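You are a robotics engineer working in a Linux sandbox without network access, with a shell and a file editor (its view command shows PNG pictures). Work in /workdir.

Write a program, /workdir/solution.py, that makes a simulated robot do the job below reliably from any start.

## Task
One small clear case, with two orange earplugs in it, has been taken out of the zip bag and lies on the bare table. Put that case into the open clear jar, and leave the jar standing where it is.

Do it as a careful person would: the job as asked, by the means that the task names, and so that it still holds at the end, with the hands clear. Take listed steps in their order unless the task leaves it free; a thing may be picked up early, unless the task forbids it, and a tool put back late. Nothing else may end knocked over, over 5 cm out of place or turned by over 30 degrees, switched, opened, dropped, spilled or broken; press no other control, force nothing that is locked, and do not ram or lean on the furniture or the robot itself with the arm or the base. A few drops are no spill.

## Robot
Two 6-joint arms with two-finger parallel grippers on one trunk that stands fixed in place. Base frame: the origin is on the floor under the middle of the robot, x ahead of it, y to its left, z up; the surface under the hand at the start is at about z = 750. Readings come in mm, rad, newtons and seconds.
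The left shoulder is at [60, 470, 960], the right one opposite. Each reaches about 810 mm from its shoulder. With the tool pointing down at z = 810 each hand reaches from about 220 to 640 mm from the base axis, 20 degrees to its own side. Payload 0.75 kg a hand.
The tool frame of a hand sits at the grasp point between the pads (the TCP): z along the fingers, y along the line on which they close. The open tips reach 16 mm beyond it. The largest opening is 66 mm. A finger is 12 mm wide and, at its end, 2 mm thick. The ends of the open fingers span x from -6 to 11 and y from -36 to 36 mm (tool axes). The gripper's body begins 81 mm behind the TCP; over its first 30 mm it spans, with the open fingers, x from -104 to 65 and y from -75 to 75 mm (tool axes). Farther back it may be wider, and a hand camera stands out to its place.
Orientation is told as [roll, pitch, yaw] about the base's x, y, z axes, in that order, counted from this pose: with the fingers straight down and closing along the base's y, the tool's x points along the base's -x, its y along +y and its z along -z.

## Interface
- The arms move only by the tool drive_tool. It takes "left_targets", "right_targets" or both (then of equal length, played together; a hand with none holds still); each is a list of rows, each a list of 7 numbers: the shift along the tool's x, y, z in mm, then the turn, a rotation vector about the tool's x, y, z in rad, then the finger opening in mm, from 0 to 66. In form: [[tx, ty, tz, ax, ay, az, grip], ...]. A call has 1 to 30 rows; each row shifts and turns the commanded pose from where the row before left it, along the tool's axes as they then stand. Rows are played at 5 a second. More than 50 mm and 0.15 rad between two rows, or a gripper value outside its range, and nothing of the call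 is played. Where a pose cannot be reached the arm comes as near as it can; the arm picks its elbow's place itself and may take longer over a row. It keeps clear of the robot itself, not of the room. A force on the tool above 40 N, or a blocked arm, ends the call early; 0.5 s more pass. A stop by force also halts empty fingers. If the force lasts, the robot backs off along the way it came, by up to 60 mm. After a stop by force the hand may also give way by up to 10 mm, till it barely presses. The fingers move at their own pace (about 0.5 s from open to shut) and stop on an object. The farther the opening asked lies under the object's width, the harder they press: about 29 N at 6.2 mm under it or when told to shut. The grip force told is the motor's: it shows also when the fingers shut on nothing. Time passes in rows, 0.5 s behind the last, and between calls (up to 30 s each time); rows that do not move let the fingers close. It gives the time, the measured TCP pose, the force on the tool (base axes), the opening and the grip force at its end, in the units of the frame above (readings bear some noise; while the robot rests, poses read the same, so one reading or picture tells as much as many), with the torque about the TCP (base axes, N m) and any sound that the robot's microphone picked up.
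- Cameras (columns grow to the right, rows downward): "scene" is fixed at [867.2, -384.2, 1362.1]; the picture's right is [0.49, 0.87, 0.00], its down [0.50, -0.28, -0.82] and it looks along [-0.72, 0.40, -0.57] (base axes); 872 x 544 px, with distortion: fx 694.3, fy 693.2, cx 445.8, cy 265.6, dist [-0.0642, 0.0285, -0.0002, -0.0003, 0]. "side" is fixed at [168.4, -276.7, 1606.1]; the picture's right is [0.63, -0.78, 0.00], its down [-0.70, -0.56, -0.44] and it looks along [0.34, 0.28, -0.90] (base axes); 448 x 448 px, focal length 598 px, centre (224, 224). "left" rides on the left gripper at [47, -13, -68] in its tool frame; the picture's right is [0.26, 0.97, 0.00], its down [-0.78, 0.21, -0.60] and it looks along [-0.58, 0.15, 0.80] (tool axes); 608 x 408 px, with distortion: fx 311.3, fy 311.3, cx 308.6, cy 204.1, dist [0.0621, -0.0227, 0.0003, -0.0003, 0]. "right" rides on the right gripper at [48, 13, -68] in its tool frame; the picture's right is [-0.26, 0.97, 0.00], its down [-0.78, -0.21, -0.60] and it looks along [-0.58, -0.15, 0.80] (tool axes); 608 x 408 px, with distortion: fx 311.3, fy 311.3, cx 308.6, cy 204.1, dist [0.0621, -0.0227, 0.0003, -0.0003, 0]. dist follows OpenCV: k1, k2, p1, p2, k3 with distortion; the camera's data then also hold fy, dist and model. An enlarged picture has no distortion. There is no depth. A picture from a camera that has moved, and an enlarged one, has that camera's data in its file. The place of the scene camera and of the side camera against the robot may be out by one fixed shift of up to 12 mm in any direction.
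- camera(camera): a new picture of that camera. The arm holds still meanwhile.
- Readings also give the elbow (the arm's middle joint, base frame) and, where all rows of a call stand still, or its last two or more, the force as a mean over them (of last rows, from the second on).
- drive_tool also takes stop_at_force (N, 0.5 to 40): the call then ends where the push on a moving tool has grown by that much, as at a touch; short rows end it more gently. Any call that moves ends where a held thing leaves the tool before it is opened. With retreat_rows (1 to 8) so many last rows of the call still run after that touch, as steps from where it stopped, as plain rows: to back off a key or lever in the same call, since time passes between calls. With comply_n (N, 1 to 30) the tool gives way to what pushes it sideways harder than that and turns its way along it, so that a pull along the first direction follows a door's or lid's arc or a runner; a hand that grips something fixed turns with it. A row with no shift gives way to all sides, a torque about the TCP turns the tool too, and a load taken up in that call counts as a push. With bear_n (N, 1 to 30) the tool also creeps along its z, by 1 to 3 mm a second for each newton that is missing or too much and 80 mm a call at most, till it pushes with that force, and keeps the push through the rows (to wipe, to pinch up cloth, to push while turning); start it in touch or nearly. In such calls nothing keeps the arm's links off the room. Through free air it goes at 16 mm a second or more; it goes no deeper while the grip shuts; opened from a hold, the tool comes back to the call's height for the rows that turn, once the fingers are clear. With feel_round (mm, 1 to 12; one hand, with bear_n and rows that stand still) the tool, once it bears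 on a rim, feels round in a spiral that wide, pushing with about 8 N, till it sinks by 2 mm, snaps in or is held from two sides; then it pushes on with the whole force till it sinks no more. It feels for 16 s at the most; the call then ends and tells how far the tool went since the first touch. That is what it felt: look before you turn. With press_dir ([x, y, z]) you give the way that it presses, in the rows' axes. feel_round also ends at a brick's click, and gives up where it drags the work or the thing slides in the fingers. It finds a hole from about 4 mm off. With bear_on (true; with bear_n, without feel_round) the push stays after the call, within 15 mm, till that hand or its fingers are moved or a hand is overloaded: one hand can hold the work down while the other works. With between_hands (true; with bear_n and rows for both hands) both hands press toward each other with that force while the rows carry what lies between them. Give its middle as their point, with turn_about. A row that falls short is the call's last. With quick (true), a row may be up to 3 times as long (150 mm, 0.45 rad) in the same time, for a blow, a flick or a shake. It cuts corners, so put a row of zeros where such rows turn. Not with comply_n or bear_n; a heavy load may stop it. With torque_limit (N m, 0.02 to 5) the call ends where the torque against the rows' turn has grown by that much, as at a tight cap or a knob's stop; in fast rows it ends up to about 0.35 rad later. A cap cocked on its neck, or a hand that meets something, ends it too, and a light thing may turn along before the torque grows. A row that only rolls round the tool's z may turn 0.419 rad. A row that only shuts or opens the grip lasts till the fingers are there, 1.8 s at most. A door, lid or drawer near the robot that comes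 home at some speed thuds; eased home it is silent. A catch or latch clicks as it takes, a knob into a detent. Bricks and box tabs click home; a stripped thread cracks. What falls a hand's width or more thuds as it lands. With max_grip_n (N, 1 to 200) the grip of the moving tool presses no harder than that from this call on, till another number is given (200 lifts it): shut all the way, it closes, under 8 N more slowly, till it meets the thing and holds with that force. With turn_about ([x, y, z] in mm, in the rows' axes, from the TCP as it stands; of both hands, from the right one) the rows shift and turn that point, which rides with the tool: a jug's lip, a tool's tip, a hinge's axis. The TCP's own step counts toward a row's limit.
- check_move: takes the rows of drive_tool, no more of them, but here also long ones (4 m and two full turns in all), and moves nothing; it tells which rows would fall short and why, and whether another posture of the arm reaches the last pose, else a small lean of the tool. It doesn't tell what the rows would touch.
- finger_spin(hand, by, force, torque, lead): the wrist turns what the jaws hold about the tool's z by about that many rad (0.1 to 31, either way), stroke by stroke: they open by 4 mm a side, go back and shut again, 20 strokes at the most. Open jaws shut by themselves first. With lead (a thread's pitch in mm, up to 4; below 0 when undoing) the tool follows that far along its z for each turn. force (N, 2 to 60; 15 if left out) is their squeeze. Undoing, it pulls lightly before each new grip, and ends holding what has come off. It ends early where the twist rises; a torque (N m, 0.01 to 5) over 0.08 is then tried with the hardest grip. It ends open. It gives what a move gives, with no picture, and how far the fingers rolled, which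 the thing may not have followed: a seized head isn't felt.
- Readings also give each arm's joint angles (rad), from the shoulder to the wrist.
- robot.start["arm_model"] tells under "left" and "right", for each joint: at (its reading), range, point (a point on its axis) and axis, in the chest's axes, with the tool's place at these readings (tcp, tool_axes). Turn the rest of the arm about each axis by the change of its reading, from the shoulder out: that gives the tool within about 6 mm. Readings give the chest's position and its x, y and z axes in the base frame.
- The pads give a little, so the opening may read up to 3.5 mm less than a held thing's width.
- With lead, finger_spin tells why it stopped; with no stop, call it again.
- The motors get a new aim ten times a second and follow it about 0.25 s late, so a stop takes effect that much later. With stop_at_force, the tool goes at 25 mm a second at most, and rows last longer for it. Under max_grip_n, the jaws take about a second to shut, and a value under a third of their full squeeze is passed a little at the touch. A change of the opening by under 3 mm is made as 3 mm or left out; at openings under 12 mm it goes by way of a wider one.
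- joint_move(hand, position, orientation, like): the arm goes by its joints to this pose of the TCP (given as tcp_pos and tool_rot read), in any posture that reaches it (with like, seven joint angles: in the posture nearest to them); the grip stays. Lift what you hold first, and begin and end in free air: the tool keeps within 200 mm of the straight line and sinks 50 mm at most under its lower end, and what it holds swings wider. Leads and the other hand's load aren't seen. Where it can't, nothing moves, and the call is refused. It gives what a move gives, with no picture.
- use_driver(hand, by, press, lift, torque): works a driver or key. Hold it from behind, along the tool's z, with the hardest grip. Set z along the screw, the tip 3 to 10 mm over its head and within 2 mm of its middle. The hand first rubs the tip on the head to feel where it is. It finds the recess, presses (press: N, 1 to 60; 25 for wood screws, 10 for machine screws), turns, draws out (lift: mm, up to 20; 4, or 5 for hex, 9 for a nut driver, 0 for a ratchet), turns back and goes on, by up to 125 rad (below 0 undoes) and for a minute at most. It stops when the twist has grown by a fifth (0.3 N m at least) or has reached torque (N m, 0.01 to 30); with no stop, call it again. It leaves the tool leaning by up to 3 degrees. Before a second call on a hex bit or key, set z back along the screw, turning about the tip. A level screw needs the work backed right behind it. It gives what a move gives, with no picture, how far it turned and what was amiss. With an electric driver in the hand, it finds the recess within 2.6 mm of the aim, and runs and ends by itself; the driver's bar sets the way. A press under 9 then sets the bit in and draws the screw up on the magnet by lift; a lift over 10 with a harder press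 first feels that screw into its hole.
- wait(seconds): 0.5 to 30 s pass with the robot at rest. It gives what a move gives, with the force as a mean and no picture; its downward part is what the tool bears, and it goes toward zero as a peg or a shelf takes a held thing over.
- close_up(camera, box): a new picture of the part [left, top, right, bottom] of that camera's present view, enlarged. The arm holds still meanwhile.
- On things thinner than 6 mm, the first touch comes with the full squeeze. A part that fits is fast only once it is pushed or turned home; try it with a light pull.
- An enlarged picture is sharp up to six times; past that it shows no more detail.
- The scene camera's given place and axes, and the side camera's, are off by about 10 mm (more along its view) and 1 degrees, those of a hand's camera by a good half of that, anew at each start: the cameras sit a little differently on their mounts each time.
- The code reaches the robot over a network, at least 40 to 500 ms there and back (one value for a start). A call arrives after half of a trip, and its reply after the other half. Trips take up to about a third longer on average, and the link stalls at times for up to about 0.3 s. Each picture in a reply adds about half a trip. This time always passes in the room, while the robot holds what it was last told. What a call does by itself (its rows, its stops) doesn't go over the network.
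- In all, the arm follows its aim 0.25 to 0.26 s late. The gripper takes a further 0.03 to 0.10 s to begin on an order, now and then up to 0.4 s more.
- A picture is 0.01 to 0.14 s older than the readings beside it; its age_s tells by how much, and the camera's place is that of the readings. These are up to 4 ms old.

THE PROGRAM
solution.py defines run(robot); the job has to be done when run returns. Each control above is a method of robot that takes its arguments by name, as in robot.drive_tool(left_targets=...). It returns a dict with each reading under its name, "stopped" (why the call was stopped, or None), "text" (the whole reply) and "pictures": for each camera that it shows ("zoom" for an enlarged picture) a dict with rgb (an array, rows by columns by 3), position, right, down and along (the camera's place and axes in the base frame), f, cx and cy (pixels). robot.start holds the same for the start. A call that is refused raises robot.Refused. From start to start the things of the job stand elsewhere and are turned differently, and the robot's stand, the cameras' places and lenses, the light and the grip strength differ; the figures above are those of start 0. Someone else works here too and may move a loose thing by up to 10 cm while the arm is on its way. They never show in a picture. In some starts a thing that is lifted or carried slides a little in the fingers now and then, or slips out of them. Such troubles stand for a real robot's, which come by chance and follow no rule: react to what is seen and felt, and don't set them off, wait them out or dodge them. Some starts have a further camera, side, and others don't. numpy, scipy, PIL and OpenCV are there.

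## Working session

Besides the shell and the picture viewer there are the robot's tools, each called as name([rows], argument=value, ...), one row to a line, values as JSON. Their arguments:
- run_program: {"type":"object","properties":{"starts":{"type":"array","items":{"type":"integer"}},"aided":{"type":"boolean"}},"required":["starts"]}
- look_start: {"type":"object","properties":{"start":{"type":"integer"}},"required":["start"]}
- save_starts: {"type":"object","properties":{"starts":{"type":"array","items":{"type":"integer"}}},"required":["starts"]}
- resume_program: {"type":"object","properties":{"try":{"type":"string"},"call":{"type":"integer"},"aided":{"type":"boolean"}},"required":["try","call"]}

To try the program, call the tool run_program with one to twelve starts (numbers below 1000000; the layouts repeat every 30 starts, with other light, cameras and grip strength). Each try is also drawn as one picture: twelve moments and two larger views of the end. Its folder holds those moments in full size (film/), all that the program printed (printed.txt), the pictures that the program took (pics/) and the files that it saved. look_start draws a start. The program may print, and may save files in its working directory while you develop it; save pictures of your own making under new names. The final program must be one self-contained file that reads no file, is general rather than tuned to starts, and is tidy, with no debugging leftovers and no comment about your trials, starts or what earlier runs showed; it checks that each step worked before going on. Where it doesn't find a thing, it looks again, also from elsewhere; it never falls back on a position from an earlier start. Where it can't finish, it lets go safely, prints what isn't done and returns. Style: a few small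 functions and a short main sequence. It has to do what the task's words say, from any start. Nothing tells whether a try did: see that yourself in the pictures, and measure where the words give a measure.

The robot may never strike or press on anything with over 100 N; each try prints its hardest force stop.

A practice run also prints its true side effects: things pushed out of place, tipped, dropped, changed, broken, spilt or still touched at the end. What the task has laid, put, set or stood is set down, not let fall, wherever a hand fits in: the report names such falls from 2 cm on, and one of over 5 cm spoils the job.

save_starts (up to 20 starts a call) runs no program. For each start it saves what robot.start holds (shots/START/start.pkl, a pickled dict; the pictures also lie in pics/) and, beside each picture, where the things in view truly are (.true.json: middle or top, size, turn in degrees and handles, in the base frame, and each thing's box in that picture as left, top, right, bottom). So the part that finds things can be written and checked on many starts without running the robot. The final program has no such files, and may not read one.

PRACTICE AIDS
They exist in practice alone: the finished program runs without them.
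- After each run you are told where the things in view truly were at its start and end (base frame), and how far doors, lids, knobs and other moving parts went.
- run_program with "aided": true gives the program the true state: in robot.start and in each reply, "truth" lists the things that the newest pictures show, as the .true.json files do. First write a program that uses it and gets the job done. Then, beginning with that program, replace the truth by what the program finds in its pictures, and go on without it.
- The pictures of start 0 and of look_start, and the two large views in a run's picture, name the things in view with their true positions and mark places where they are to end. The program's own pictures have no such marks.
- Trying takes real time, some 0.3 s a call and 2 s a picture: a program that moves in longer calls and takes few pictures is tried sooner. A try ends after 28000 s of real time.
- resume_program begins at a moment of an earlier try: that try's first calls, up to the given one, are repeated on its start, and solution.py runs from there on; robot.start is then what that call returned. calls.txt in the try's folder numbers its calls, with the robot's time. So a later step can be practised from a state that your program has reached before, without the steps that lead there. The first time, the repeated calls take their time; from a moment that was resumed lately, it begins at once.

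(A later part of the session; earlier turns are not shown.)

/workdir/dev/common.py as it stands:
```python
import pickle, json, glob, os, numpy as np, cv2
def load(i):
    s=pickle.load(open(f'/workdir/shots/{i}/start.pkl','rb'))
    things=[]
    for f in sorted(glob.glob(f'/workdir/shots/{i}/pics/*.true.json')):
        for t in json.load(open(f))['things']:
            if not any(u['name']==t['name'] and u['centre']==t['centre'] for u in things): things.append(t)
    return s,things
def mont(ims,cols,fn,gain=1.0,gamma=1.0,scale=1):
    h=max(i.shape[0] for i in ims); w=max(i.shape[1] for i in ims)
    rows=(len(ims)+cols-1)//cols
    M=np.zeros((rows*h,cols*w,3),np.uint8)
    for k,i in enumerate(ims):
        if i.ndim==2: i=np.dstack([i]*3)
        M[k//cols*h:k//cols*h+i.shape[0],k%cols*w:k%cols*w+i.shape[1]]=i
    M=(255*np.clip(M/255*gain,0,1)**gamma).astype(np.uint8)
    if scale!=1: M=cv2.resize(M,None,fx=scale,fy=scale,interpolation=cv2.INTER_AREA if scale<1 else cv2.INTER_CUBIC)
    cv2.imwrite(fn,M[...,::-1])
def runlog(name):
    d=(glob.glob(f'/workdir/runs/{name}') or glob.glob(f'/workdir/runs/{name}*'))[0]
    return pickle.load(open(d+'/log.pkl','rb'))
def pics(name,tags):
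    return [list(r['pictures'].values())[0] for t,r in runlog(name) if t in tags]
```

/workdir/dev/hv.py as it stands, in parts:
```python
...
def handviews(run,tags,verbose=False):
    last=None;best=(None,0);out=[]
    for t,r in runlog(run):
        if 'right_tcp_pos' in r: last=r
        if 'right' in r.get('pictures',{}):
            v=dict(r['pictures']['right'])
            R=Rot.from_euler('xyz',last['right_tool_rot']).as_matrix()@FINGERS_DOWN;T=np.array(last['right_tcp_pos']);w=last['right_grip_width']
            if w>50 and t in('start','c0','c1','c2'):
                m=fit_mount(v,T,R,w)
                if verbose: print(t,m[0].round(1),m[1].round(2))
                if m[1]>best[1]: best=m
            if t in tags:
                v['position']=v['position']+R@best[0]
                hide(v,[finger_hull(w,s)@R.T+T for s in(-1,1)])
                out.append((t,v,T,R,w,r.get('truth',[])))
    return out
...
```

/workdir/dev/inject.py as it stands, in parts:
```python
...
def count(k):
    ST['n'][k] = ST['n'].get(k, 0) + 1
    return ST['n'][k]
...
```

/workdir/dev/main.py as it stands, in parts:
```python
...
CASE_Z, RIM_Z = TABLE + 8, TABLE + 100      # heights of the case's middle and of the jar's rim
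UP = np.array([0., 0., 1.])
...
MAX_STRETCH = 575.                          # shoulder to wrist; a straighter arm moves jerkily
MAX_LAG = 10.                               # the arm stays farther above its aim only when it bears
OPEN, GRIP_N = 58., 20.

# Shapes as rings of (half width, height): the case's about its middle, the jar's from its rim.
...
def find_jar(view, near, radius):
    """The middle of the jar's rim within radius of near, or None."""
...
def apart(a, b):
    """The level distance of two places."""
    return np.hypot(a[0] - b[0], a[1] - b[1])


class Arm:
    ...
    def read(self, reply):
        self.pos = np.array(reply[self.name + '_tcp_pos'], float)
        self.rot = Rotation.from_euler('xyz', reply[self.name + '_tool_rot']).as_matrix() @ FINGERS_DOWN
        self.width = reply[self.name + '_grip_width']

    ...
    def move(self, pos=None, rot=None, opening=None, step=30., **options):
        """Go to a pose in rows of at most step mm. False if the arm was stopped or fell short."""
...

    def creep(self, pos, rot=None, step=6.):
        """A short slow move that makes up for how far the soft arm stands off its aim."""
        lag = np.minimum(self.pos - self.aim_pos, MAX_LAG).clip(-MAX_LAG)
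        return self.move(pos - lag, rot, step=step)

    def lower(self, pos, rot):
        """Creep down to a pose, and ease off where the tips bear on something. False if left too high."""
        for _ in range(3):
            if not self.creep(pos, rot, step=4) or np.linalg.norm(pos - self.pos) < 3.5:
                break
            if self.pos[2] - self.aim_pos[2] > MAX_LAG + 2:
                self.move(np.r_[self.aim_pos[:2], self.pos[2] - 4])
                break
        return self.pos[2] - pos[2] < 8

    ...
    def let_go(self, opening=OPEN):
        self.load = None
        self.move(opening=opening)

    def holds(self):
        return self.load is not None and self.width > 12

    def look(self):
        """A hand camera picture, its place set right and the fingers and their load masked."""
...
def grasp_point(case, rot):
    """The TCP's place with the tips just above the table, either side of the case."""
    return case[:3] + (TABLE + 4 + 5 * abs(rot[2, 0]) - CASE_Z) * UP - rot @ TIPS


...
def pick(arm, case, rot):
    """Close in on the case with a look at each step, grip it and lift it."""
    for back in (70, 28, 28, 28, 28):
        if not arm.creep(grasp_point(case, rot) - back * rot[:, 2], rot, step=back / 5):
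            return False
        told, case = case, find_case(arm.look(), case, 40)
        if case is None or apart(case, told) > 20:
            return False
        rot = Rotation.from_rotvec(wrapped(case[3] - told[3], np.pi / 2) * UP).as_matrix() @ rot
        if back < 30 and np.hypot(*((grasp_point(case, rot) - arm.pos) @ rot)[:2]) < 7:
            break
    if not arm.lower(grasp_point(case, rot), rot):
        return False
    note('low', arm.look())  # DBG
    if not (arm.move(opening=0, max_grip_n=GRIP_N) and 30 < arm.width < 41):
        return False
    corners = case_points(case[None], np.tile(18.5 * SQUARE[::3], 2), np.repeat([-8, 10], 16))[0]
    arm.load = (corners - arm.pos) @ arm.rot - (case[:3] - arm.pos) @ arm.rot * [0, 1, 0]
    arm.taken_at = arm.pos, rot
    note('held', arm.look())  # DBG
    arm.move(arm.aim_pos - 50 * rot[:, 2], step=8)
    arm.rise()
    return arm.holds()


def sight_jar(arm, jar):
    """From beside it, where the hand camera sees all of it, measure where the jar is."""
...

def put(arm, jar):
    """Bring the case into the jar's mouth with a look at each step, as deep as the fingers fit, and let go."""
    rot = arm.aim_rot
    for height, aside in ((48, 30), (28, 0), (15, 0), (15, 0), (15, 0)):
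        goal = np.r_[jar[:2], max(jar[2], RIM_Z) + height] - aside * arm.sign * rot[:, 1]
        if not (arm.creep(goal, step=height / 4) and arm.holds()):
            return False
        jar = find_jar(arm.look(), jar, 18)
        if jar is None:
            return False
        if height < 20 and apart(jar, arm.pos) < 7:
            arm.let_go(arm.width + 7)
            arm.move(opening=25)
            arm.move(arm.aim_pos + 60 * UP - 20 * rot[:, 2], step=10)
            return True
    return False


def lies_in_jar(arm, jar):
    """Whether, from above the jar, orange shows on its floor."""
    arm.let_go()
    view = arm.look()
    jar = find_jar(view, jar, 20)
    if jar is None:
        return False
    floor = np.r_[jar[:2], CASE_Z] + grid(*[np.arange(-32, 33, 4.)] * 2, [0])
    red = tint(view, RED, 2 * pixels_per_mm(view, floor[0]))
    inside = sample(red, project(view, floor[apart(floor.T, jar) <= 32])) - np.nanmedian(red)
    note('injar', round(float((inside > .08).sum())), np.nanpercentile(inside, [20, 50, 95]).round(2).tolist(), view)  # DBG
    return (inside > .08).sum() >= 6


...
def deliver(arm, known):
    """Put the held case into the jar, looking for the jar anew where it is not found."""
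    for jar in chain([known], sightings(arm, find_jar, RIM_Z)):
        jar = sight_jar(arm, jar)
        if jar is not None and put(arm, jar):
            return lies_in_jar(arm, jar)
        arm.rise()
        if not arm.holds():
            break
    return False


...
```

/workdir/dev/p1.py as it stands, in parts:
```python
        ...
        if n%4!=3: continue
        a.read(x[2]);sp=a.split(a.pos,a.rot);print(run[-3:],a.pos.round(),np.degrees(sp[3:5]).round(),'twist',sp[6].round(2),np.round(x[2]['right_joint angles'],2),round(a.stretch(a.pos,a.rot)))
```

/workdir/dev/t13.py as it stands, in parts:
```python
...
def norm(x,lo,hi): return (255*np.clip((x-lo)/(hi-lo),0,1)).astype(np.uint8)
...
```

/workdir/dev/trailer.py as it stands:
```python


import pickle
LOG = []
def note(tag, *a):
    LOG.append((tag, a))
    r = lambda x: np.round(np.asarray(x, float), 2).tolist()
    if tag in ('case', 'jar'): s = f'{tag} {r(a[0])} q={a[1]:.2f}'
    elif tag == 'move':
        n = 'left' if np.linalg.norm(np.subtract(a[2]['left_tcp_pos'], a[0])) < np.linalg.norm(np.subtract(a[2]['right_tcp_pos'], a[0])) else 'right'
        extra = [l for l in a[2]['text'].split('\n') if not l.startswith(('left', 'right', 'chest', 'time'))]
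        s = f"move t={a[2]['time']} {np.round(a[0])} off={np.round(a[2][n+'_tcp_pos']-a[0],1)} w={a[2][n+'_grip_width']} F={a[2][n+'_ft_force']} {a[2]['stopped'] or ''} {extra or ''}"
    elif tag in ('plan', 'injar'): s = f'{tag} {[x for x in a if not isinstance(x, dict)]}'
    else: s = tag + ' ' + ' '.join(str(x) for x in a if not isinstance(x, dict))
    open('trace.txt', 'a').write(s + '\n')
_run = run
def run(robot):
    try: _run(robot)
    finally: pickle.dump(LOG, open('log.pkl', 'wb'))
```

```bash
cd /workdir/dev && sed -n 594,620p main.py; ls ../runs | tail -20; cat summ.py; cat show.py; cat ../runs/011_*29*/trace.txt
```

```text
def run(robot):
    Arm(robot, 'left').park()
    arm, done = Arm(robot, 'right'), False
    for _ in range(4):
        arm.park()
        jar = next(sightings(arm, find_jar, RIM_Z), None)
        if jar is not None and (arm.holds() or fetch(arm, jar)):
            done = not arm.holds() or deliver(arm, jar)
        if done:
            break
    if arm.holds():
        set_back(arm)
    arm.park()
    print('The case is in the jar.' if done else 'Not done: the case is not in the jar.')
010_start3033
010_start3064
010_start3096
010_start3127
010_start3158
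010_start3190
010_start3221
010_start3253
010_start3284
010_start3316
010_start3347
011_start1
011_start2
011_start29
011_start3
011_start4
011_start6
011_start7
011_start8
011_start9
import sys
from common import *
for run in sys.argv[1:]:
  for d in sorted(glob.glob(f'/workdir/runs/{run}*')):
    L=runlog(os.path.basename(d));s=os.path.basename(d)[9:]+':';last=None
    for t,a in L:
        if t in('case','jar'):
            hand='hidden' in a[2];s+=f" {t[0].upper() if hand else t[0]}{a[1]*100:.0f}"
            if hand: s+=f"/{a[0][2]-(758 if t=='case' else 850):.0f}"
        elif t=='plan' and a!=last: s+=f' [q{a[0]} {a[1]} c{a[2]}]';last=a
        elif t=='move':
            r=a[2]
            if r['stopped']: s+=' STOP('+r['stopped'][:70]+')'
            if 'out of reach' in r['text']: s+=' REACH'
            m=a
        elif t=='low': s+=f" low{m[2]['right_tcp_pos'][2]:.0f}+{m[2]['right_tcp_pos'][2]-m[0][2]:.0f}"
        elif t=='held': s+=f" w{m[2]['right_grip_width']}"
        elif t=='injar': s+=f' in{a[0]}'
    print(s)
import sys
from common import *
import main as M
def draw(v,pts,k=1,g=.8):
    im=cv2.resize((255*(v['rgb']/255)**g).astype(np.uint8),None,fx=k,fy=k,interpolation=cv2.INTER_CUBIC)
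    if 'hidden' in v:
        h=cv2.resize(v['hidden'].astype(np.uint8),None,fx=k,fy=k)
        c,_=cv2.findContours(h,cv2.RETR_LIST,cv2.CHAIN_APPROX_NONE);cv2.drawContours(im,c,-1,(60,60,255),1)
    for u in pts.reshape(-1,2):
        if np.isfinite(u).all() and abs(u).max()<5000: cv2.circle(im,(int((u[0]+.5)*k),int((u[1]+.5)*k)),1,(0,255,0),-1)
    return im
def overlay(tag,p,v):
    if tag=='case': return M.outline([M.project(v,M.case_points(p[None],h*M.SQUARE,z)) for h,z in M.CASE_WALL])[0]
    if tag=='jar': return np.vstack([M.outline([M.jar_ring(v,p[None],*r) for r in M.JAR_MOUTH],-1)[0],M.jar_ring(v,p[None],*M.JAR_FOOT),M.outline([M.jar_ring(v,p[None],*r) for r in M.JAR_WALL])[0]])
    return np.zeros((0,2))
def frames(run,tags=None):
    out=[]
    for n,(tag,a) in enumerate(runlog(run)):
        vs=[x for x in a if isinstance(x,dict) and 'hidden' in x]
        if not vs or (tags and tag not in tags): continue
        v=vs[0];im=draw(v,overlay(tag,a[0],v))[:310,40:520].copy()
        cv2.putText(im,f'{run[-6:]} {n} {tag}'+(f' {a[1]:.2f} z{a[0][2]:.0f}' if tag in('case','jar') else ''),(5,300),0,.55,(255,255,255),1)
        out.append(im)
    return out
if __name__=='__main__':
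    tags=sys.argv[1].split(',') if sys.argv[1]!='all' else None
    mont([im for r in sys.argv[2:] for im in frames(r,tags)],4,'m.png')
move t=3.7 [ 300.  380. 1080.] off=[ 1.1 -1.1 -2.1] w=58.0 F=[12.3, -5.0, 5.3]  
move t=6.4 [ 300. -380. 1080.] off=[ 2.1  3.1 -3.6] w=58.0 F=[12.2, 5.9, 6.5]  
move t=13.6 [ 543. -140. 1009.] off=[ 0.6 -1.6  0.8] w=58.0 F=[-28.8, -17.7, -11.4]  
jar [513.89, -106.63, 855.11, 0.03, -0.02] q=0.07
move t=18.4 [ 443. -100. 1010.] off=[  2.4   1.7 -17.4] w=58.0 F=[8.2, 8.4, -2.2]  
jar [305.23, -10.2, 847.33, 0.0, 0.03] q=0.08
move t=23.3 [ 441. -293. 1010.] off=[ 2.3  3.5 -8.6] w=58.0 F=[17.6, 9.3, 4.7]  
jar [310.8, -435.22, 848.67, -0.03, -0.01] q=0.11
move t=27.9 [ 559. -298. 1010.] off=[0.  1.  1.7] w=58.0 F=[-29.4, -8.9, -11.1]  
jar [638.77, -440.01, 852.02, 0.02, -0.0] q=0.07
move t=33.3 [ 597. -178.  996.] off=[  3.2  -0.4 -16.6] w=58.0 F=[25.7, 9.6, 4.8]  
jar [605.9, -47.37, 850.31, 0.0, -0.01] q=0.54
move t=38.7 [ 537. -152. 1008.] off=[ 1.1 -0.6  1.5] w=58.0 F=[-27.9, -17.9, -11.6]  
case [536.26, -148.33, 762.14, 0.59] q=0.81
plan ['2s0.4', 15, 32]
move t=41.9 [ 519. -174.  933.] off=[ -1.    2.1 -17.3] w=58.0 F=[21.7, 13.9, 0.9]  
case [535.86, -150.76, 763.7, 0.57] q=0.77
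plan ['2s0.4', 15, 32]
move t=46.0 [ 524. -171.  854.] off=[0.4 2.6 7.6] w=58.0 F=[4.7, 3.3, 6.5]  
case [535.64, -152.08, 763.25, 0.58] q=0.77
move t=50.0 [ 529. -164.  795.] off=[-0.8 -0.2  4.1] w=58.0 F=[-11.5, -8.2, 3.2]  
case [535.43, -152.94, 761.67, 0.58] q=0.86
move t=53.4 [ 534. -156.  770.] off=[-1.4 -1.2  2.4] w=58.0 F=[-17.8, -11.8, 4.1]  
low 
move t=55.3 [ 534. -156.  770.] off=[-0.2 -0.6  2.3] w=40.0 F=[-17.9, -11.7, 4.0]  
held 
move t=57.8 [ 527. -167.  819.] off=[ -2.6   2.3 -17.4] w=34.6 F=[19.2, 12.9, -7.9]  
move t=60.3 [ 527. -167.  942.] off=[ -3.6   1.2 -22.3] w=34.6 F=[-2.6, -1.1, -9.3]  
move t=62.9 [ 643. -153.  919.] off=[-4.   2.2 -0.7] w=34.6 F=[-26.2, -10.0, -0.6]  
jar [605.88, -47.48, 848.02, -0.01, -0.01] q=0.58
move t=67.2 [636. -65. 899.] off=[-0.  -0.6  0.8] w=34.6 F=[-31.8, -17.9, -1.4]  
jar [604.58, -48.78, 849.44, -0.0, -0.01] q=0.40
move t=70.0 [605. -48. 877.] off=[ 5.7 -4.8 -9.6] w=34.6 F=[28.5, 14.9, 1.2]  
jar [596.02, -44.98, 849.41, -0.02, 0.0] q=0.44
move t=72.7 [590. -40. 875.] off=[ 6.2 -4.8 -7.3] w=34.6 F=[27.2, 14.5, 1.6]  
jar [582.68, -36.57, 849.73, -0.02, 0.01] q=0.43
move t=75.3 [577. -32. 872.] off=[ 7.2 -3.3 -4.9] w=34.6 F=[25.2, 14.3, 1.1]  
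jar [570.01, -26.78, 849.71, -0.02, 0.01] q=0.44
move t=78.0 [563. -23. 870.] off=[ 6.7 -3.7 -2.8] w=34.6 F=[23.8, 13.4, 1.9]  
jar [556.51, -18.2, 849.45, -0.01, 0.02] q=0.44
move t=80.5 [563. -23. 928.] off=[ -1.8  -3.4 -31.6] w=34.6 F=[-2.1, -2.2, -8.1]  
move t=83.7 [ 543. -140. 1009.] off=[-1.8  2.6  1. ] w=34.6 F=[-29.4, -17.4, -11.6]  
jar [530.54, -128.08, 847.23, 0.01, -0.09] q=0.16
move t=88.3 [ 443. -100. 1010.] off=[  3.5   2.2 -17. ] w=34.6 F=[26.0, 24.0, 6.7]  
jar [410.17, -137.86, 849.72, 0.03, 0.02] q=0.18
move t=93.1 [ 441. -293. 1010.] off=[ 0.6  2.7 -9. ] w=34.6 F=[18.6, 9.2, 3.7]  
jar [390.73, -315.47, 850.46, 0.02, 0.03] q=0.16
move t=97.2 [ 559. -298. 1010.] off=[-2.6  1.5  1.3] w=34.5 F=[-26.7, -9.6, -10.2]  
jar [503.23, -315.8, 851.09, -0.03, 0.01] q=0.15
move t=102.6 [ 597. -178.  996.] off=[  2.7  -1.2 -19.4] w=34.5 F=[29.1, 11.9, 4.6]  
jar [549.06, -15.57, 848.93, -0.0, -0.01] q=0.50
move t=106.9 [ 600. -108.  927.] off=[-0.5 -2.1  1. ] w=34.5 F=[-25.5, -14.2, -2.7]  
jar [549.46, -17.36, 848.96, -0.0, -0.01] q=0.56
move t=111.1 [577. -28. 897.] off=[-0.4 -1.4  0.1] w=34.5 F=[-29.7, -21.9, -3.1]  
jar [547.99, -19.54, 848.95, 0.01, -0.04] q=0.42
move t=113.9 [548. -18. 878.] off=[ -0.6  -3.  -24.2] w=34.5 F=[28.7, 20.3, -3.5]  
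jar [549.28, -18.82, 850.54, -0.05, -0.04] q=0.53
move t=115.8 [550. -16. 876.] off=[ -2.4  -4.4 -20.6] w=34.5 F=[-11.1, -8.5, -5.7]  
jar [550.37, -17.89, 850.23, -0.04, -0.04] q=0.54
move t=118.1 [550. -16. 876.] off=[ -1.8  -3.  -16.7] w=41.5 F=[-12.2, -9.8, -5.0]  ['heard: thud']
move t=119.4 [550. -16. 876.] off=[ -1.5  -2.9 -16. ] w=24.6 F=[-7.4, -5.6, -3.6]  
move t=121.8 [545. -26. 952.] off=[ -2.1   0.1 -28.4] w=24.6 F=[-4.1, -2.2, -8.1]  
move t=122.9 [545. -26. 952.] off=[ -1.4   0.3 -25.4] w=57.6 F=[5.8, 5.5, -4.7]  
jar [549.79, -13.95, 850.53, 0.0, -0.01] q=0.73
injar [32, [-0.0, 0.03, 0.23]]
move t=130.6 [ 300. -380. 1080.] off=[ 38.6  53.9 -20.6] w=57.6 F=[13.6, 7.5, 5.0]  
move t=132.3 [ 300. -380. 1080.] off=[ 3.6  2.9 -0.7] w=57.6 F=[12.1, 6.2, 5.2]  
```

```bash
cd /workdir/dev && cp main.py main_v2.py && python - <<'E'
s=open('main.py').read()
def rep(a,b):
    global s
    assert s.count(a)==1,a
    s=s.replace(a,b)
rep('''MAX_LAG = 10.                               # the arm stays farther above its aim only when it bears
''','''MAX_LAG = 10.                               # the arm stays farther above its aim only when it bears
SAG = 30.                                   # it ends up to this far too low unless it arrives going down
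''')
rep('''    def creep(self, pos, rot=None, step=6.):
        """A short slow move that makes up for how far the soft arm stands off its aim."""
        lag = np.minimum(self.pos - self.aim_pos, MAX_LAG).clip(-MAX_LAG)
        return self.move(pos - lag, rot, step=step)
''','''    def without_lag(self, pos):
        """The aim that makes up for how far the soft arm stands off its aim."""
        return pos - (self.pos - self.aim_pos).clip(-MAX_LAG, MAX_LAG)

    def settle(self, pos, rot, back):
        """Go to a pose by way of one a little farther back, so as to arrive going down."""
        aim = self.without_lag(pos)
        return self.move(aim + SAG * back, rot, step=14) and self.move(aim, step=7)
''')
rep('''            if not self.creep(pos, rot, step=4) or np.linalg.norm(pos - self.pos) < 3.5:''',
'''            if not self.move(self.without_lag(pos), rot, step=4) or np.linalg.norm(pos - self.pos) < 3.5:''')
rep('''        if not arm.creep(grasp_point(case, rot) - back * rot[:, 2], rot, step=back / 5):''',
'''        if not arm.settle(grasp_point(case, rot) - back * rot[:, 2], rot, -rot[:, 2]):''')
rep("30 < arm.width < 41","30 < arm.width < 44")
a=s.index('def put(arm, jar):');b=s.index('def lies_in_jar')
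s=s[:a]+'''def centre(arm, jar):
    """Bring the case over the jar's mouth, clear of the rim, with a look at each step. Gives the jar, or None."""
    rot = arm.aim_rot
    hangs = -(arm.load @ rot[2]).min()
    for height, aside in [(30, 30)] + 5 * [(12, 0)]:
        goal = np.r_[jar[:2], max(jar[2], RIM_Z) + hangs + height] - aside * arm.sign * rot[:, 1]
        jar = find_jar(arm.look(), jar, 18) if arm.settle(goal, rot, UP) and arm.holds() else None
        if jar is None or apart(jar, arm.pos) < 5:
            return jar
    return None


def put(arm, jar):
    """Lower the case straight into the mouth, as deep as the fingers fit, and let go if the jar is still there."""
    depth = arm.pos[2] - max(jar[2], RIM_Z) - 15
    if not (arm.move(arm.aim_pos - depth * UP, step=4) and arm.holds()):
        return False
    jar = find_jar(arm.look(), jar, 18)
    if jar is None or apart(jar, arm.pos) > 10:
        return False
    arm.let_go(arm.width + 7)
    arm.move(opening=25)
    return arm.move(arm.aim_pos + 60 * UP - 20 * arm.aim_rot[:, 2], step=10)


'''+s[b:]
rep('''        jar = sight_jar(arm, jar)
        if jar is not None and put(arm, jar):
''','''        jar = sight_jar(arm, jar)
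        jar = None if jar is None else centre(arm, jar)
        if jar is not None and put(arm, jar):
''')
open('main.py','w').write(s)
E
cat main.py trailer.py inject.py > ../solution.py; python -c "import ast;ast.parse(open('/workdir/solution.py').read())"; cat common.py
```

```text
import pickle, json, glob, os, numpy as np, cv2
def load(i):
    s=pickle.load(open(f'/workdir/shots/{i}/start.pkl','rb'))
    things=[]
    for f in sorted(glob.glob(f'/workdir/shots/{i}/pics/*.true.json')):
        for t in json.load(open(f))['things']:
            if not any(u['name']==t['name'] and u['centre']==t['centre'] for u in things): things.append(t)
    return s,things
def mont(ims,cols,fn,gain=1.0,gamma=1.0,scale=1):
    h=max(i.shape[0] for i in ims); w=max(i.shape[1] for i in ims)
    rows=(len(ims)+cols-1)//cols
    M=np.zeros((rows*h,cols*w,3),np.uint8)
    for k,i in enumerate(ims):
        if i.ndim==2: i=np.dstack([i]*3)
        M[k//cols*h:k//cols*h+i.shape[0],k%cols*w:k%cols*w+i.shape[1]]=i
    M=(255*np.clip(M/255*gain,0,1)**gamma).astype(np.uint8)
    if scale!=1: M=cv2.resize(M,None,fx=scale,fy=scale,interpolation=cv2.INTER_AREA if scale<1 else cv2.INTER_CUBIC)
    cv2.imwrite(fn,M[...,::-1])
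def runlog(name):
    d=(glob.glob(f'/workdir/runs/{name}') or glob.glob(f'/workdir/runs/{name}*'))[0]
    return pickle.load(open(d+'/log.pkl','rb'))
def pics(name,tags):
    return [list(r['pictures'].values())[0] for t,r in runlog(name) if t in tags]
```

run_program(starts=[29,4], aided=true)

```text
start 29: the program ran to its end; ended at 107 s after 62 calls; force stops 2, the hardest at 40 N; side effects: none; picture: runs/012_start29/film.png
truly, at the start (base frame, mm): earplug case middle [537.0, -151.0, 755.0], turned 124.0 degrees; knobbed jar middle [605.0, -48.0, 800.0], turned -160.0 degrees; jar lid middle [450.0, 110.0, 772.0], turned 180.0 degrees; case lid middle [537.0, -151.0, 765.0], turned to -0.0 degrees (shut 0.0, open 170.0); earplug middle [532.0, -146.0, 757.0], turned -143.0 degrees; earplug middle [541.0, -156.0, 757.0], turned 37.0 degrees
truly, at the end (base frame, mm): earplug case middle [602.0, -65.0, 764.0], turned -160.0 degrees; knobbed jar middle [605.0, -48.0, 800.0], turned -160.0 degrees; case lid middle [553.0, 342.0, 769.0], turned to -0.0 degrees (shut 0.0, open 170.0); case lid middle [554.0, 422.0, 769.0], turned to -0.0 degrees (shut 0.0, open 170.0); spare case middle [553.0, 342.0, 759.0], turned -96.0 degrees; spare case middle [554.0, 422.0, 759.0], turned -83.0 degrees; sorting tray middle [580.0, 380.0, 761.0], turned -88.0 degrees; case lid middle [605.0, 335.0, 769.0], turned to -0.0 degrees (shut 0.0, open 170.0); case lid middle [607.0, 418.0, 769.0], turned to -0.0 degrees (shut 0.0, open 170.0); jar lid middle [450.0, 110.0, 772.0], turned 180.0 degrees; spare case middle [605.0, 335.0, 759.0], turned -87.0 degrees; spare case middle [607.0, 418.0, 759.0], turned -92.0 degrees
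truly, parts that move: case lid turns from 0 (shut) to 170 (open) degrees: -0 at the start, -0 to -0 on the way, -0 at the end; case lid turns from 0 (shut) to 170 (open) degrees: -0 at the start, -0 to -0 on the way, -0 at the end; case lid turns from 0 (shut) to 170 (open) degrees: -0 at the start, -0 to -0 on the way, -0 at the end; case lid turns from 0 (shut) to 170 (open) degrees: -0 at the start, -0 to -0 on the way, -0 at the end; case lid turns from 0 (shut) to 170 (open) degrees: -0 at the start, -0 to -0 on the way, -0 at the end; case lid turns from 0 (shut) to 170 (open) degrees: -0 at the start, -0 to -0 on the way, -0 at the end; case lid turns from 0 (shut) to 170 (open) degrees: -0 at the start, -0 to -0 on the way, -0 at the end; case lid turns from 0 (shut) to 170 (open) degrees: -0 at the start, -0 to -0 on the way, -0 at the end
mode sweep
The case is in the jar.

start 4: the program ran to its end; ended at 76 s after 42 calls; force stops 0; side effects: none; picture: runs/012_start4/film.png
truly, at the start (base frame, mm): earplug case middle [450.0, -207.0, 755.0], turned 147.0 degrees; knobbed jar middle [555.0, -48.0, 800.0], turned -160.0 degrees; jar lid middle [400.0, 110.0, 772.0], turned 180.0 degrees; case lid middle [450.0, -207.0, 765.0], turned to -0.0 degrees (shut 0.0, open 170.0); earplug middle [444.0, -204.0, 757.0], turned -120.0 degrees; earplug middle [456.0, -210.0, 757.0], turned 60.0 degrees
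truly, at the end (base frame, mm): earplug case middle [541.0, -43.0, 769.0], turned 170.0 degrees; knobbed jar middle [555.0, -48.0, 800.0], turned -160.0 degrees; case lid middle [503.0, 342.0, 769.0], turned to -0.0 degrees (shut 0.0, open 170.0); case lid middle [504.0, 422.0, 769.0], turned to -0.0 degrees (shut 0.0, open 170.0); spare case middle [503.0, 342.0, 759.0], turned -96.0 degrees; spare case middle [504.0, 422.0, 759.0], turned -83.0 degrees; sorting tray middle [530.0, 380.0, 761.0], turned -88.0 degrees; case lid middle [555.0, 335.0, 769.0], turned to -0.0 degrees (shut 0.0, open 170.0); case lid middle [557.0, 418.0, 769.0], turned to -0.0 degrees (shut 0.0, open 170.0); spare case middle [555.0, 335.0, 759.0], turned -87.0 degrees; spare case middle [557.0, 418.0, 759.0], turned -92.0 degrees; jar lid middle [400.0, 110.0, 772.0], turned 180.0 degrees
truly, parts that move: case lid turns from 0 (shut) to 170 (open) degrees: -0 at the start, -0 to -0 on the way, -0 at the end; case lid turns from 0 (shut) to 170 (open) degrees: -0 at the start, -0 to -0 on the way, -0 at the end; case lid turns from 0 (shut) to 170 (open) degrees: -0 at the start, -0 to -0 on the way, -0 at the end; case lid turns from 0 (shut) to 170 (open) degrees: -0 at the start, -0 to -0 on the way, -0 at the end; case lid turns from 0 (shut) to 170 (open) degrees: -0 at the start, -0 to -0 on the way, -0 at the end; case lid turns from 0 (shut) to 170 (open) degrees: -0 at the start, -0 to -0 on the way, -0 at the end; case lid turns from 0 (shut) to 170 (open) degrees: -0 at the start, -0 to -0 on the way, -0 at the end; case lid turns from 0 (shut) to 170 (open) degrees: -0 at the start, -0 to -0 on the way, -0 at the end
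mode jar_off:30
The case is in the jar.
```

```bash
cd /workdir/dev && cat ../runs/012_start29/trace.txt; echo; cat ../runs/012_start4/trace.txt
```

```text
move t=3.7 [ 300.  380. 1080.] off=[ 1.5 -1.4 -2.2] w=58.0 F=[12.4, -5.0, 5.2]  
move t=6.5 [ 300. -380. 1080.] off=[ 2.4  3.  -3.7] w=58.0 F=[11.6, 7.2, 7.3]  
move t=13.7 [ 543. -140. 1009.] off=[ 0.5 -1.9  1. ] w=58.0 F=[-28.9, -17.8, -11.5]  
jar [566.26, -185.28, 848.06, -0.02, 0.03] q=0.07
move t=18.3 [ 443. -100. 1010.] off=[  4.1   3.  -17.2] w=58.0 F=[26.6, 24.3, 6.8]  
jar [503.19, -108.87, 848.93, 0.01, 0.02] q=0.08
move t=23.0 [ 441. -293. 1010.] off=[ 2.1  3.7 -8.4] w=58.0 F=[18.5, 8.7, 5.1]  
jar [310.93, -435.12, 848.64, -0.04, -0.01] q=0.10
move t=27.2 [ 559. -298. 1010.] off=[-1.   0.3  1.9] w=58.0 F=[-28.0, -9.3, -9.5]  
jar [639.91, -440.15, 849.77, 0.05, 0.03] q=0.07
move t=32.3 [ 597. -178.  996.] off=[  3.3  -0.2 -17.5] w=58.0 F=[26.9, 10.2, 4.8]  
jar [605.61, -46.99, 849.53, -0.0, -0.01] q=0.54
move t=37.3 [ 537. -152. 1008.] off=[ 0.6 -0.2  1.3] w=58.0 F=[-27.6, -17.3, -11.2]  
case [536.3, -148.3, 761.96, 0.58] q=0.81
plan ['2s0.4', 15, 32]
move t=40.3 [ 519. -174.  933.] off=[ -0.4   2.  -16.1] w=58.0 F=[22.3, 13.8, 0.2]  
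case [535.82, -150.82, 763.93, 0.58] q=0.77
plan ['2s0.4', 15, 32]
move t=44.0 [ 519. -178.  883.] off=[0.6 2.8 8. ] w=58.0 F=[4.6, 3.3, 6.3]  
move t=45.7 [ 524. -171.  854.] off=[ 0.2 -0.8  4.5] w=58.0 F=[-9.2, -6.1, 2.6]  
case [535.86, -152.08, 763.17, 0.58] q=0.78
move t=48.0 [ 525. -167.  827.] off=[ 1.8 -1.5  4. ] w=58.0 F=[-8.6, -6.0, 3.5]  
move t=49.7 [ 529. -161.  798.] off=[-1.3 -1.4  1.4] w=58.0 F=[-18.3, -12.3, 3.7]  
case [535.41, -152.89, 761.82, 0.58] q=0.86
move t=52.9 [ 534. -155.  773.] off=[-1.5 -1.8  1.2] w=58.0 F=[-17.8, -10.4, 5.3]  
low 
move t=54.9 [ 534. -155.  773.] off=[-1.3 -0.   0.6] w=40.0 F=[-16.9, -10.9, 4.2]  
held 
move t=57.3 [ 527. -166.  821.] off=[ -3.8   2.4 -18.8] w=40.0 F=[18.3, 11.6, -7.3]  
move t=60.0 [ 527. -166.  944.] off=[ -4.8   0.5 -23.4] w=40.0 F=[-2.4, -0.7, -10.2]  
move t=62.5 [ 643. -152.  918.] off=[-4.7  1.3 -1.4] w=40.0 F=[-26.2, -8.4, -0.8]  
jar [606.44, -47.71, 848.36, -0.01, -0.0] q=0.61
move t=66.5 [637. -64. 937.] off=[-0.2 -1.2 -1.9] w=40.0 F=[-29.5, -16.6, -3.1]  
move t=68.2 [637. -64. 907.] off=[ 0.7 -0.5 -9.9] w=40.0 F=[20.0, 10.7, 3.0]  
jar [605.24, -49.03, 850.29, 0.0, -0.02] q=0.41
move t=70.3 [605. -48. 928.] off=[ 20.1 -10.8 -36.5] w=40.0 F=[-30.1, -16.9, -1.7] stopped in row 3 (right hand): the force on the tool passed its limit at 40 N (the readings are from after the stop); the commanded pose is now the measured one ['stops so far: 1, the hardest at 40 N', 'stopped in row 3 (right hand): the force on the tool passed its limit at 40 N (the readings are from after the stop); the commanded pose is now the measured one']
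move t=71.6 [625. -59. 925.] off=[ 1.  -1.5 -7.2] w=40.0 F=[-28.6, -16.3, -3.7]  ['stops so far: 1, the hardest at 40 N']
move t=73.7 [ 543. -140. 1009.] off=[ 68.7  64.3 -93. ] w=40.0 F=[-30.8, -17.0, -3.1] stopped in row 3 (right hand): the force on the tool passed its limit at 40 N (the readings are from after the stop); the commanded pose is now the measured one ['stops so far: 2, the hardest at 40 N', 'stopped in row 3 (right hand): the force on the tool passed its limit at 40 N (the readings are from after the stop); the commanded pose is now the measured one']
jar [605.56, -49.34, 851.65, 0.01, -0.03] q=0.34
move t=77.5 [ 643. -155.  921.] off=[ -0.7   2.9 -24.9] w=40.0 F=[31.1, 12.7, -2.7]  ['stops so far: 2, the hardest at 40 N']
jar [606.24, -47.98, 848.43, -0.0, -0.0] q=0.60
move t=81.2 [633. -66. 946.] off=[-0.  -1.3  0.9] w=40.0 F=[-31.7, -17.5, -5.3]  ['stops so far: 2, the hardest at 40 N']
move t=82.9 [633. -66. 916.] off=[3.1 0.8 4.8] w=40.0 F=[9.9, 4.4, 5.4]  ['stops so far: 2, the hardest at 40 N']
jar [604.93, -48.48, 848.37, -0.0, -0.01] q=0.40
move t=85.2 [602. -49. 913.] off=[  2.3  -0.6 -25.7] w=40.0 F=[30.7, 18.7, -1.9]  ['stops so far: 2, the hardest at 40 N']
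move t=86.9 [602. -49. 883.] off=[ 4.2  0.8 -3.4] w=40.0 F=[14.7, 8.3, 2.4]  ['stops so far: 2, the hardest at 40 N']
jar [604.33, -50.1, 848.54, -0.01, -0.02] q=0.48
move t=89.3 [602. -49. 868.] off=[4.7 1.9 7.3] w=40.0 F=[7.0, 2.6, 5.9]  ['stops so far: 2, the hardest at 40 N']
jar [604.15, -50.4, 846.21, -0.01, -0.02] q=0.48
move t=91.7 [602. -49. 868.] off=[4.4 1.9 6.8] w=47.1 F=[0.6, 0.1, -0.7]  ['heard: thud', 'stops so far: 2, the hardest at 40 N']
move t=93.2 [602. -49. 868.] off=[4.3 1.9 6.8] w=25.1 F=[-0.4, 0.0, -0.4]  ['stops so far: 2, the hardest at 40 N']
move t=95.6 [595. -61. 943.] off=[ -0.6   2.5 -25.4] w=25.1 F=[18.0, 11.8, -4.2]  ['stops so far: 2, the hardest at 40 N']
move t=96.7 [595. -61. 943.] off=[ -0.7   2.1 -25.2] w=58.1 F=[11.3, 7.9, -5.5]  ['stops so far: 2, the hardest at 40 N']
jar [604.71, -49.29, 849.12, -0.01, -0.01] q=0.62
injar [33, [-0.01, 0.0, 0.25]]
move t=104.6 [ 300. -380. 1080.] off=[ 51.4  55.2 -29.9] w=58.1 F=[13.7, 7.4, 4.2]  ['stops so far: 2, the hardest at 40 N']
move t=106.6 [ 300. -380. 1080.] off=[ 2.8  1.6 -7.5] w=58.1 F=[11.8, 5.8, 6.1]  ['stops so far: 2, the hardest at 40 N']

move t=3.8 [ 300.  380. 1080.] off=[ 1.7 -1.4 -1.2] w=57.9 F=[10.1, -4.9, 5.7]  
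move t=5.6 [ 300. -380. 1080.] off=[ 1.   2.6 -1.7] w=57.9 F=[10.0, 4.8, 6.3]  
jar [556.93, -47.57, 852.07, 0.01, 0.02] q=0.57
case [451.01, -210.71, 762.83, 0.99] q=0.81
plan ['2s0.0', 0, -5]
move t=15.5 [ 460. -199.  930.] off=[ 0.  -1.5 -0.1] w=57.9 F=[-14.9, -11.0, -2.7]  
case [437.69, -193.99, 765.01, 0.94] q=0.81
jar [556.98, -47.53, 851.75, 0.01, 0.02] q=0.58
case [487.66, -211.44, 760.57, 0.59] q=0.19
jar [544.96, -55.43, 852.36, -0.01, 0.02] q=0.59
case [441.24, -218.92, 762.3, 0.99] q=0.77
plan ['2s0.2', 0, 11]
move t=26.2 [ 438. -192.  877.] off=[2.9 0.7 3.6] w=57.9 F=[2.5, 0.1, 6.0]  
move t=27.8 [ 438. -192.  847.] off=[1.6 1.  4.8] w=57.9 F=[2.6, 1.3, 5.6]  
case [441.24, -202.57, 760.92, 0.91] q=0.83
move t=30.0 [ 440. -204.  826.] off=[2.2 3.  4.8] w=57.9 F=[1.3, 2.0, 5.3]  
move t=31.6 [ 440. -204.  796.] off=[1.7 2.3 5.2] w=57.9 F=[2.3, 1.2, 5.1]  
case [444.77, -207.62, 759.56, 0.91] q=0.85
move t=33.6 [ 443. -210.  824.] off=[ -6.6  -1.8 -18.7] w=57.9 F=[0.9, 1.2, -9.2]  
move t=35.2 [ 443. -210.  794.] off=[1.3 2.4 5.1] w=57.9 F=[1.6, 2.2, 5.8]  
case [445.96, -207.83, 760.32, 0.91] q=0.85
move t=38.0 [ 445. -210.  767.] off=[0.9 2.  3.3] w=57.9 F=[-5.2, -2.9, 5.2]  
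low 
move t=39.7 [ 445. -210.  767.] off=[1.5 2.2 2.9] w=34.6 F=[-1.4, -1.1, 4.6]  
held 
move t=41.8 [ 445. -210.  817.] off=[ -4.6  -3.  -18.7] w=34.4 F=[-0.1, 0.2, -10.0]  
move t=44.2 [ 445. -210.  944.] off=[ -1.4  -1.5 -19.4] w=34.4 F=[1.7, 0.6, -7.7]  
move t=48.0 [ 680. -110.  908.] off=[-0.   0.5 -2. ] w=34.4 F=[-27.5, -10.3, 0.7]  
jar [544.98, -34.34, 851.6, 0.02, -0.03] q=0.30
move t=51.3 [ 598. -121.  934.] off=[  1.6   0.6 -26.6] w=34.4 F=[27.1, 13.4, -2.3]  
jar [556.0, -47.59, 860.17, 0.05, -0.08] q=0.63
move t=54.2 [581. -61. 955.] off=[ 1.  -1.2 -3.3] w=34.4 F=[-21.1, -14.3, -4.2]  
move t=55.8 [581. -61. 925.] off=[ -0.1  -2.2 -28.3] w=34.4 F=[31.8, 21.1, 0.0]  
jar [553.62, -48.91, 856.69, 0.01, -0.05] q=0.43
move t=57.6 [554. -47. 934.] off=[  0.   -0.6 -27.2] w=34.4 F=[28.0, 20.2, -0.1]  
move t=59.3 [554. -47. 904.] off=[ -0.7  -1.3 -22.2] w=34.4 F=[19.6, 13.0, 0.0]  
jar [553.85, -51.29, 854.12, 0.06, -0.07] q=0.46
move t=61.3 [554. -47. 891.] off=[ -0.3  -0.5 -16.3] w=34.4 F=[16.9, 12.8, 0.5]  
jar [555.16, -52.29, 854.08, 0.05, -0.07] q=0.45
move t=62.9 [554. -47. 891.] off=[ -0.3  -0.2 -16. ] w=41.4 F=[17.0, 11.6, 1.1]  ['heard: thud']
move t=64.1 [554. -47. 891.] off=[ -1.2  -0.5 -17. ] w=25.1 F=[1.2, 0.9, -3.6]  
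move t=66.3 [549. -55. 969.] off=[ -1.8   0.8 -31.4] w=25.1 F=[1.4, 2.2, -7.2]  
move t=67.2 [549. -55. 969.] off=[ -1.    1.3 -27.5] w=58.1 F=[26.7, 20.1, 1.6]  
jar [550.12, -46.85, 852.48, 0.06, -0.08] q=0.74
injar [8, [-0.03, -0.0, 0.02]]
move t=74.5 [ 300. -380. 1080.] off=[ 33.   41.7 -17.9] w=58.1 F=[12.4, 6.3, 2.4]  
move t=75.9 [ 300. -380. 1080.] off=[ 4.6  3.5 -2.8] w=58.1 F=[11.5, 6.0, 3.4]  
```

```bash
cd /workdir/dev && cat > fr.py <<'E'
from common import *
from scipy.spatial.transform import Rotation as R
import main as M
rows=[]
for d in sorted(glob.glob('/workdir/runs/0*')):
    if not os.path.exists(d+'/log.pkl'): continue
    try: L=pickle.load(open(d+'/log.pkl','rb'))
    except Exception as e: continue
    prev=None
    for t,a in L:
        if t!='move' or len(a)<3 or not isinstance(a[2],dict): continue
        r=a[2]
        if np.linalg.norm(np.subtract(r['right_tcp_pos'],a[0]))>200: continue
        pos=np.array(r['right_tcp_pos']);rot=R.from_euler('xyz',r['right_tool_rot']).as_matrix()@M.FINGERS_DOWN
        st=np.linalg.norm(pos-200*rot[:,2]-[60,-470,960])
        q=r['right_joint angles'] if 'right_joint angles' in r else r['right_joint_angles']
        rows.append((st,q[3],np.linalg.norm(r['right_ft_force']),bool(r['stopped']),os.path.basename(d),pos[2]-a[0][2],np.degrees(np.arccos(-rot[2,2]))))
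A=np.array([r[:4]+r[5:] for r in rows],float)
for lo in range(380,610,15):
    s=A[(A[:,0]>=lo)&(A[:,0]<lo+15)]
    if len(s): print(lo,len(s),'elbow',s[:,1].mean().round(2),'F med/90/max',np.percentile(s[:,2],[50,90,100]).round(0),'sag',np.percentile(s[:,4],[2,50,98]).round(0))
for r in rows:
    if r[3]: print(r)
for r in rows:
    if r[4]=='012_start29': print(np.round(r[:3],2),round(r[6]),end=' | ')
E
python fr.py
```

```text
380 8 elbow 1.93 F med/90/max [ 7. 11. 13.] sag [-11.   5.  20.]
395 21 elbow 1.86 F med/90/max [12. 14. 15.] sag [-19.  -3.   6.]
410 99 elbow 1.83 F med/90/max [13. 15. 17.] sag [-30.  -2.   8.]
425 57 elbow 1.75 F med/90/max [ 9. 15. 17.] sag [-34.   4.   8.]
440 24 elbow 1.68 F med/90/max [ 8. 15. 16.] sag [-16.   5.   8.]
455 63 elbow 1.6 F med/90/max [10. 17. 21.] sag [-18.   3.   8.]
470 44 elbow 1.53 F med/90/max [13. 18. 37.] sag [-16.   3.  32.]
485 38 elbow 1.44 F med/90/max [10. 20. 23.] sag [-25.  -8.   8.]
500 21 elbow 1.34 F med/90/max [17. 22. 24.] sag [-21.  -0.   8.]
515 27 elbow 1.25 F med/90/max [20. 23. 26.] sag [-20.   1.   6.]
530 16 elbow 1.15 F med/90/max [21. 24. 25.] sag [-23.   1.   7.]
545 51 elbow 1.04 F med/90/max [12. 27. 30.] sag [-30.   0.   7.]
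560 140 elbow 0.9 F med/90/max [15. 29. 36.] sag [-27.  -7.   7.]
575 99 elbow 0.76 F med/90/max [16. 34. 38.] sag [-29. -19.   5.]
590 44 elbow 0.58 F med/90/max [31. 37. 39.] sag [-44.  -2.   4.]
605 5 elbow 0.28 F med/90/max [15. 19. 20.] sag [-3.  3.  5.]
(np.float64(472.9202076096846), 1.545, np.float64(9.535197952848174), True, '008_start129', np.float64(31.957994074106296), np.float64(21.935140700238744))
(np.float64(491.5461565432583), 1.445, np.float64(2.2561028345356955), True, '011_start4', np.float64(-40.03850221528387), np.float64(1.975594115270265))
(np.float64(591.1090195184275), 0.637, np.float64(34.56168398675042), True, '012_start29', np.float64(-36.52956195757736), np.float64(40.01921878100764))
(np.float64(594.2306114309964), 0.585, np.float64(35.316426772820606), True, '012_start29', np.float64(-92.97614463815444), np.float64(33.99416702222516))
[410.18   1.85  15.48] 1 | [5.951e+02 5.800e-01 3.584e+01] 14 | [590.11   0.66  36.66] 1 | [491.61   1.44  21.07] 1 | [584.68   0.73  31.  ] 1 | [568.15   0.91  29.17] 29 | [590.06   0.65  34.45] 12 | [528.63   1.22  26.23] 13 | [512.96   1.32   8.47] 16 | [512.56   1.32  11.34] 15 | [512.78   1.32  11.05] 15 | [515.2    1.3   22.36] 15 | [521.21   1.26  21.29] 15 | [521.97   1.26  20.54] 15 | [515.72   1.3   22.86] 13 | [538.36   1.15  10.5 ] 13 | [563.81   0.94  27.53] 41 | [6.0105e+02 4.4000e-01 3.3990e+01] 42 | [5.9721e+02 5.3000e-01 2.2880e+01] 41 | [591.11   0.64  34.56] 40 | [5.9691e+02 5.4000e-01 3.3130e+01] 40 | [5.9423e+02 5.8000e-01 3.5320e+01] 34 | [565.55   0.93  33.7 ] 41 | [5.9544e+02 5.6000e-01 3.6600e+01] 43 | [592.85   0.61  12.1 ] 43 | [575.44   0.83  36.  ] 41 | [571.17   0.87  17.05] 42 | [569.31   0.89   9.52] 43 | [569.32   0.9    0.93] 43 | [569.24   0.9    0.57] 43 | [567.29   0.91  21.93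] 41 | [567.34   0.91  14.84] 41 | [419.53   1.81  16.13] 8 | [404.29   1.88  14.49] 1 | 
```

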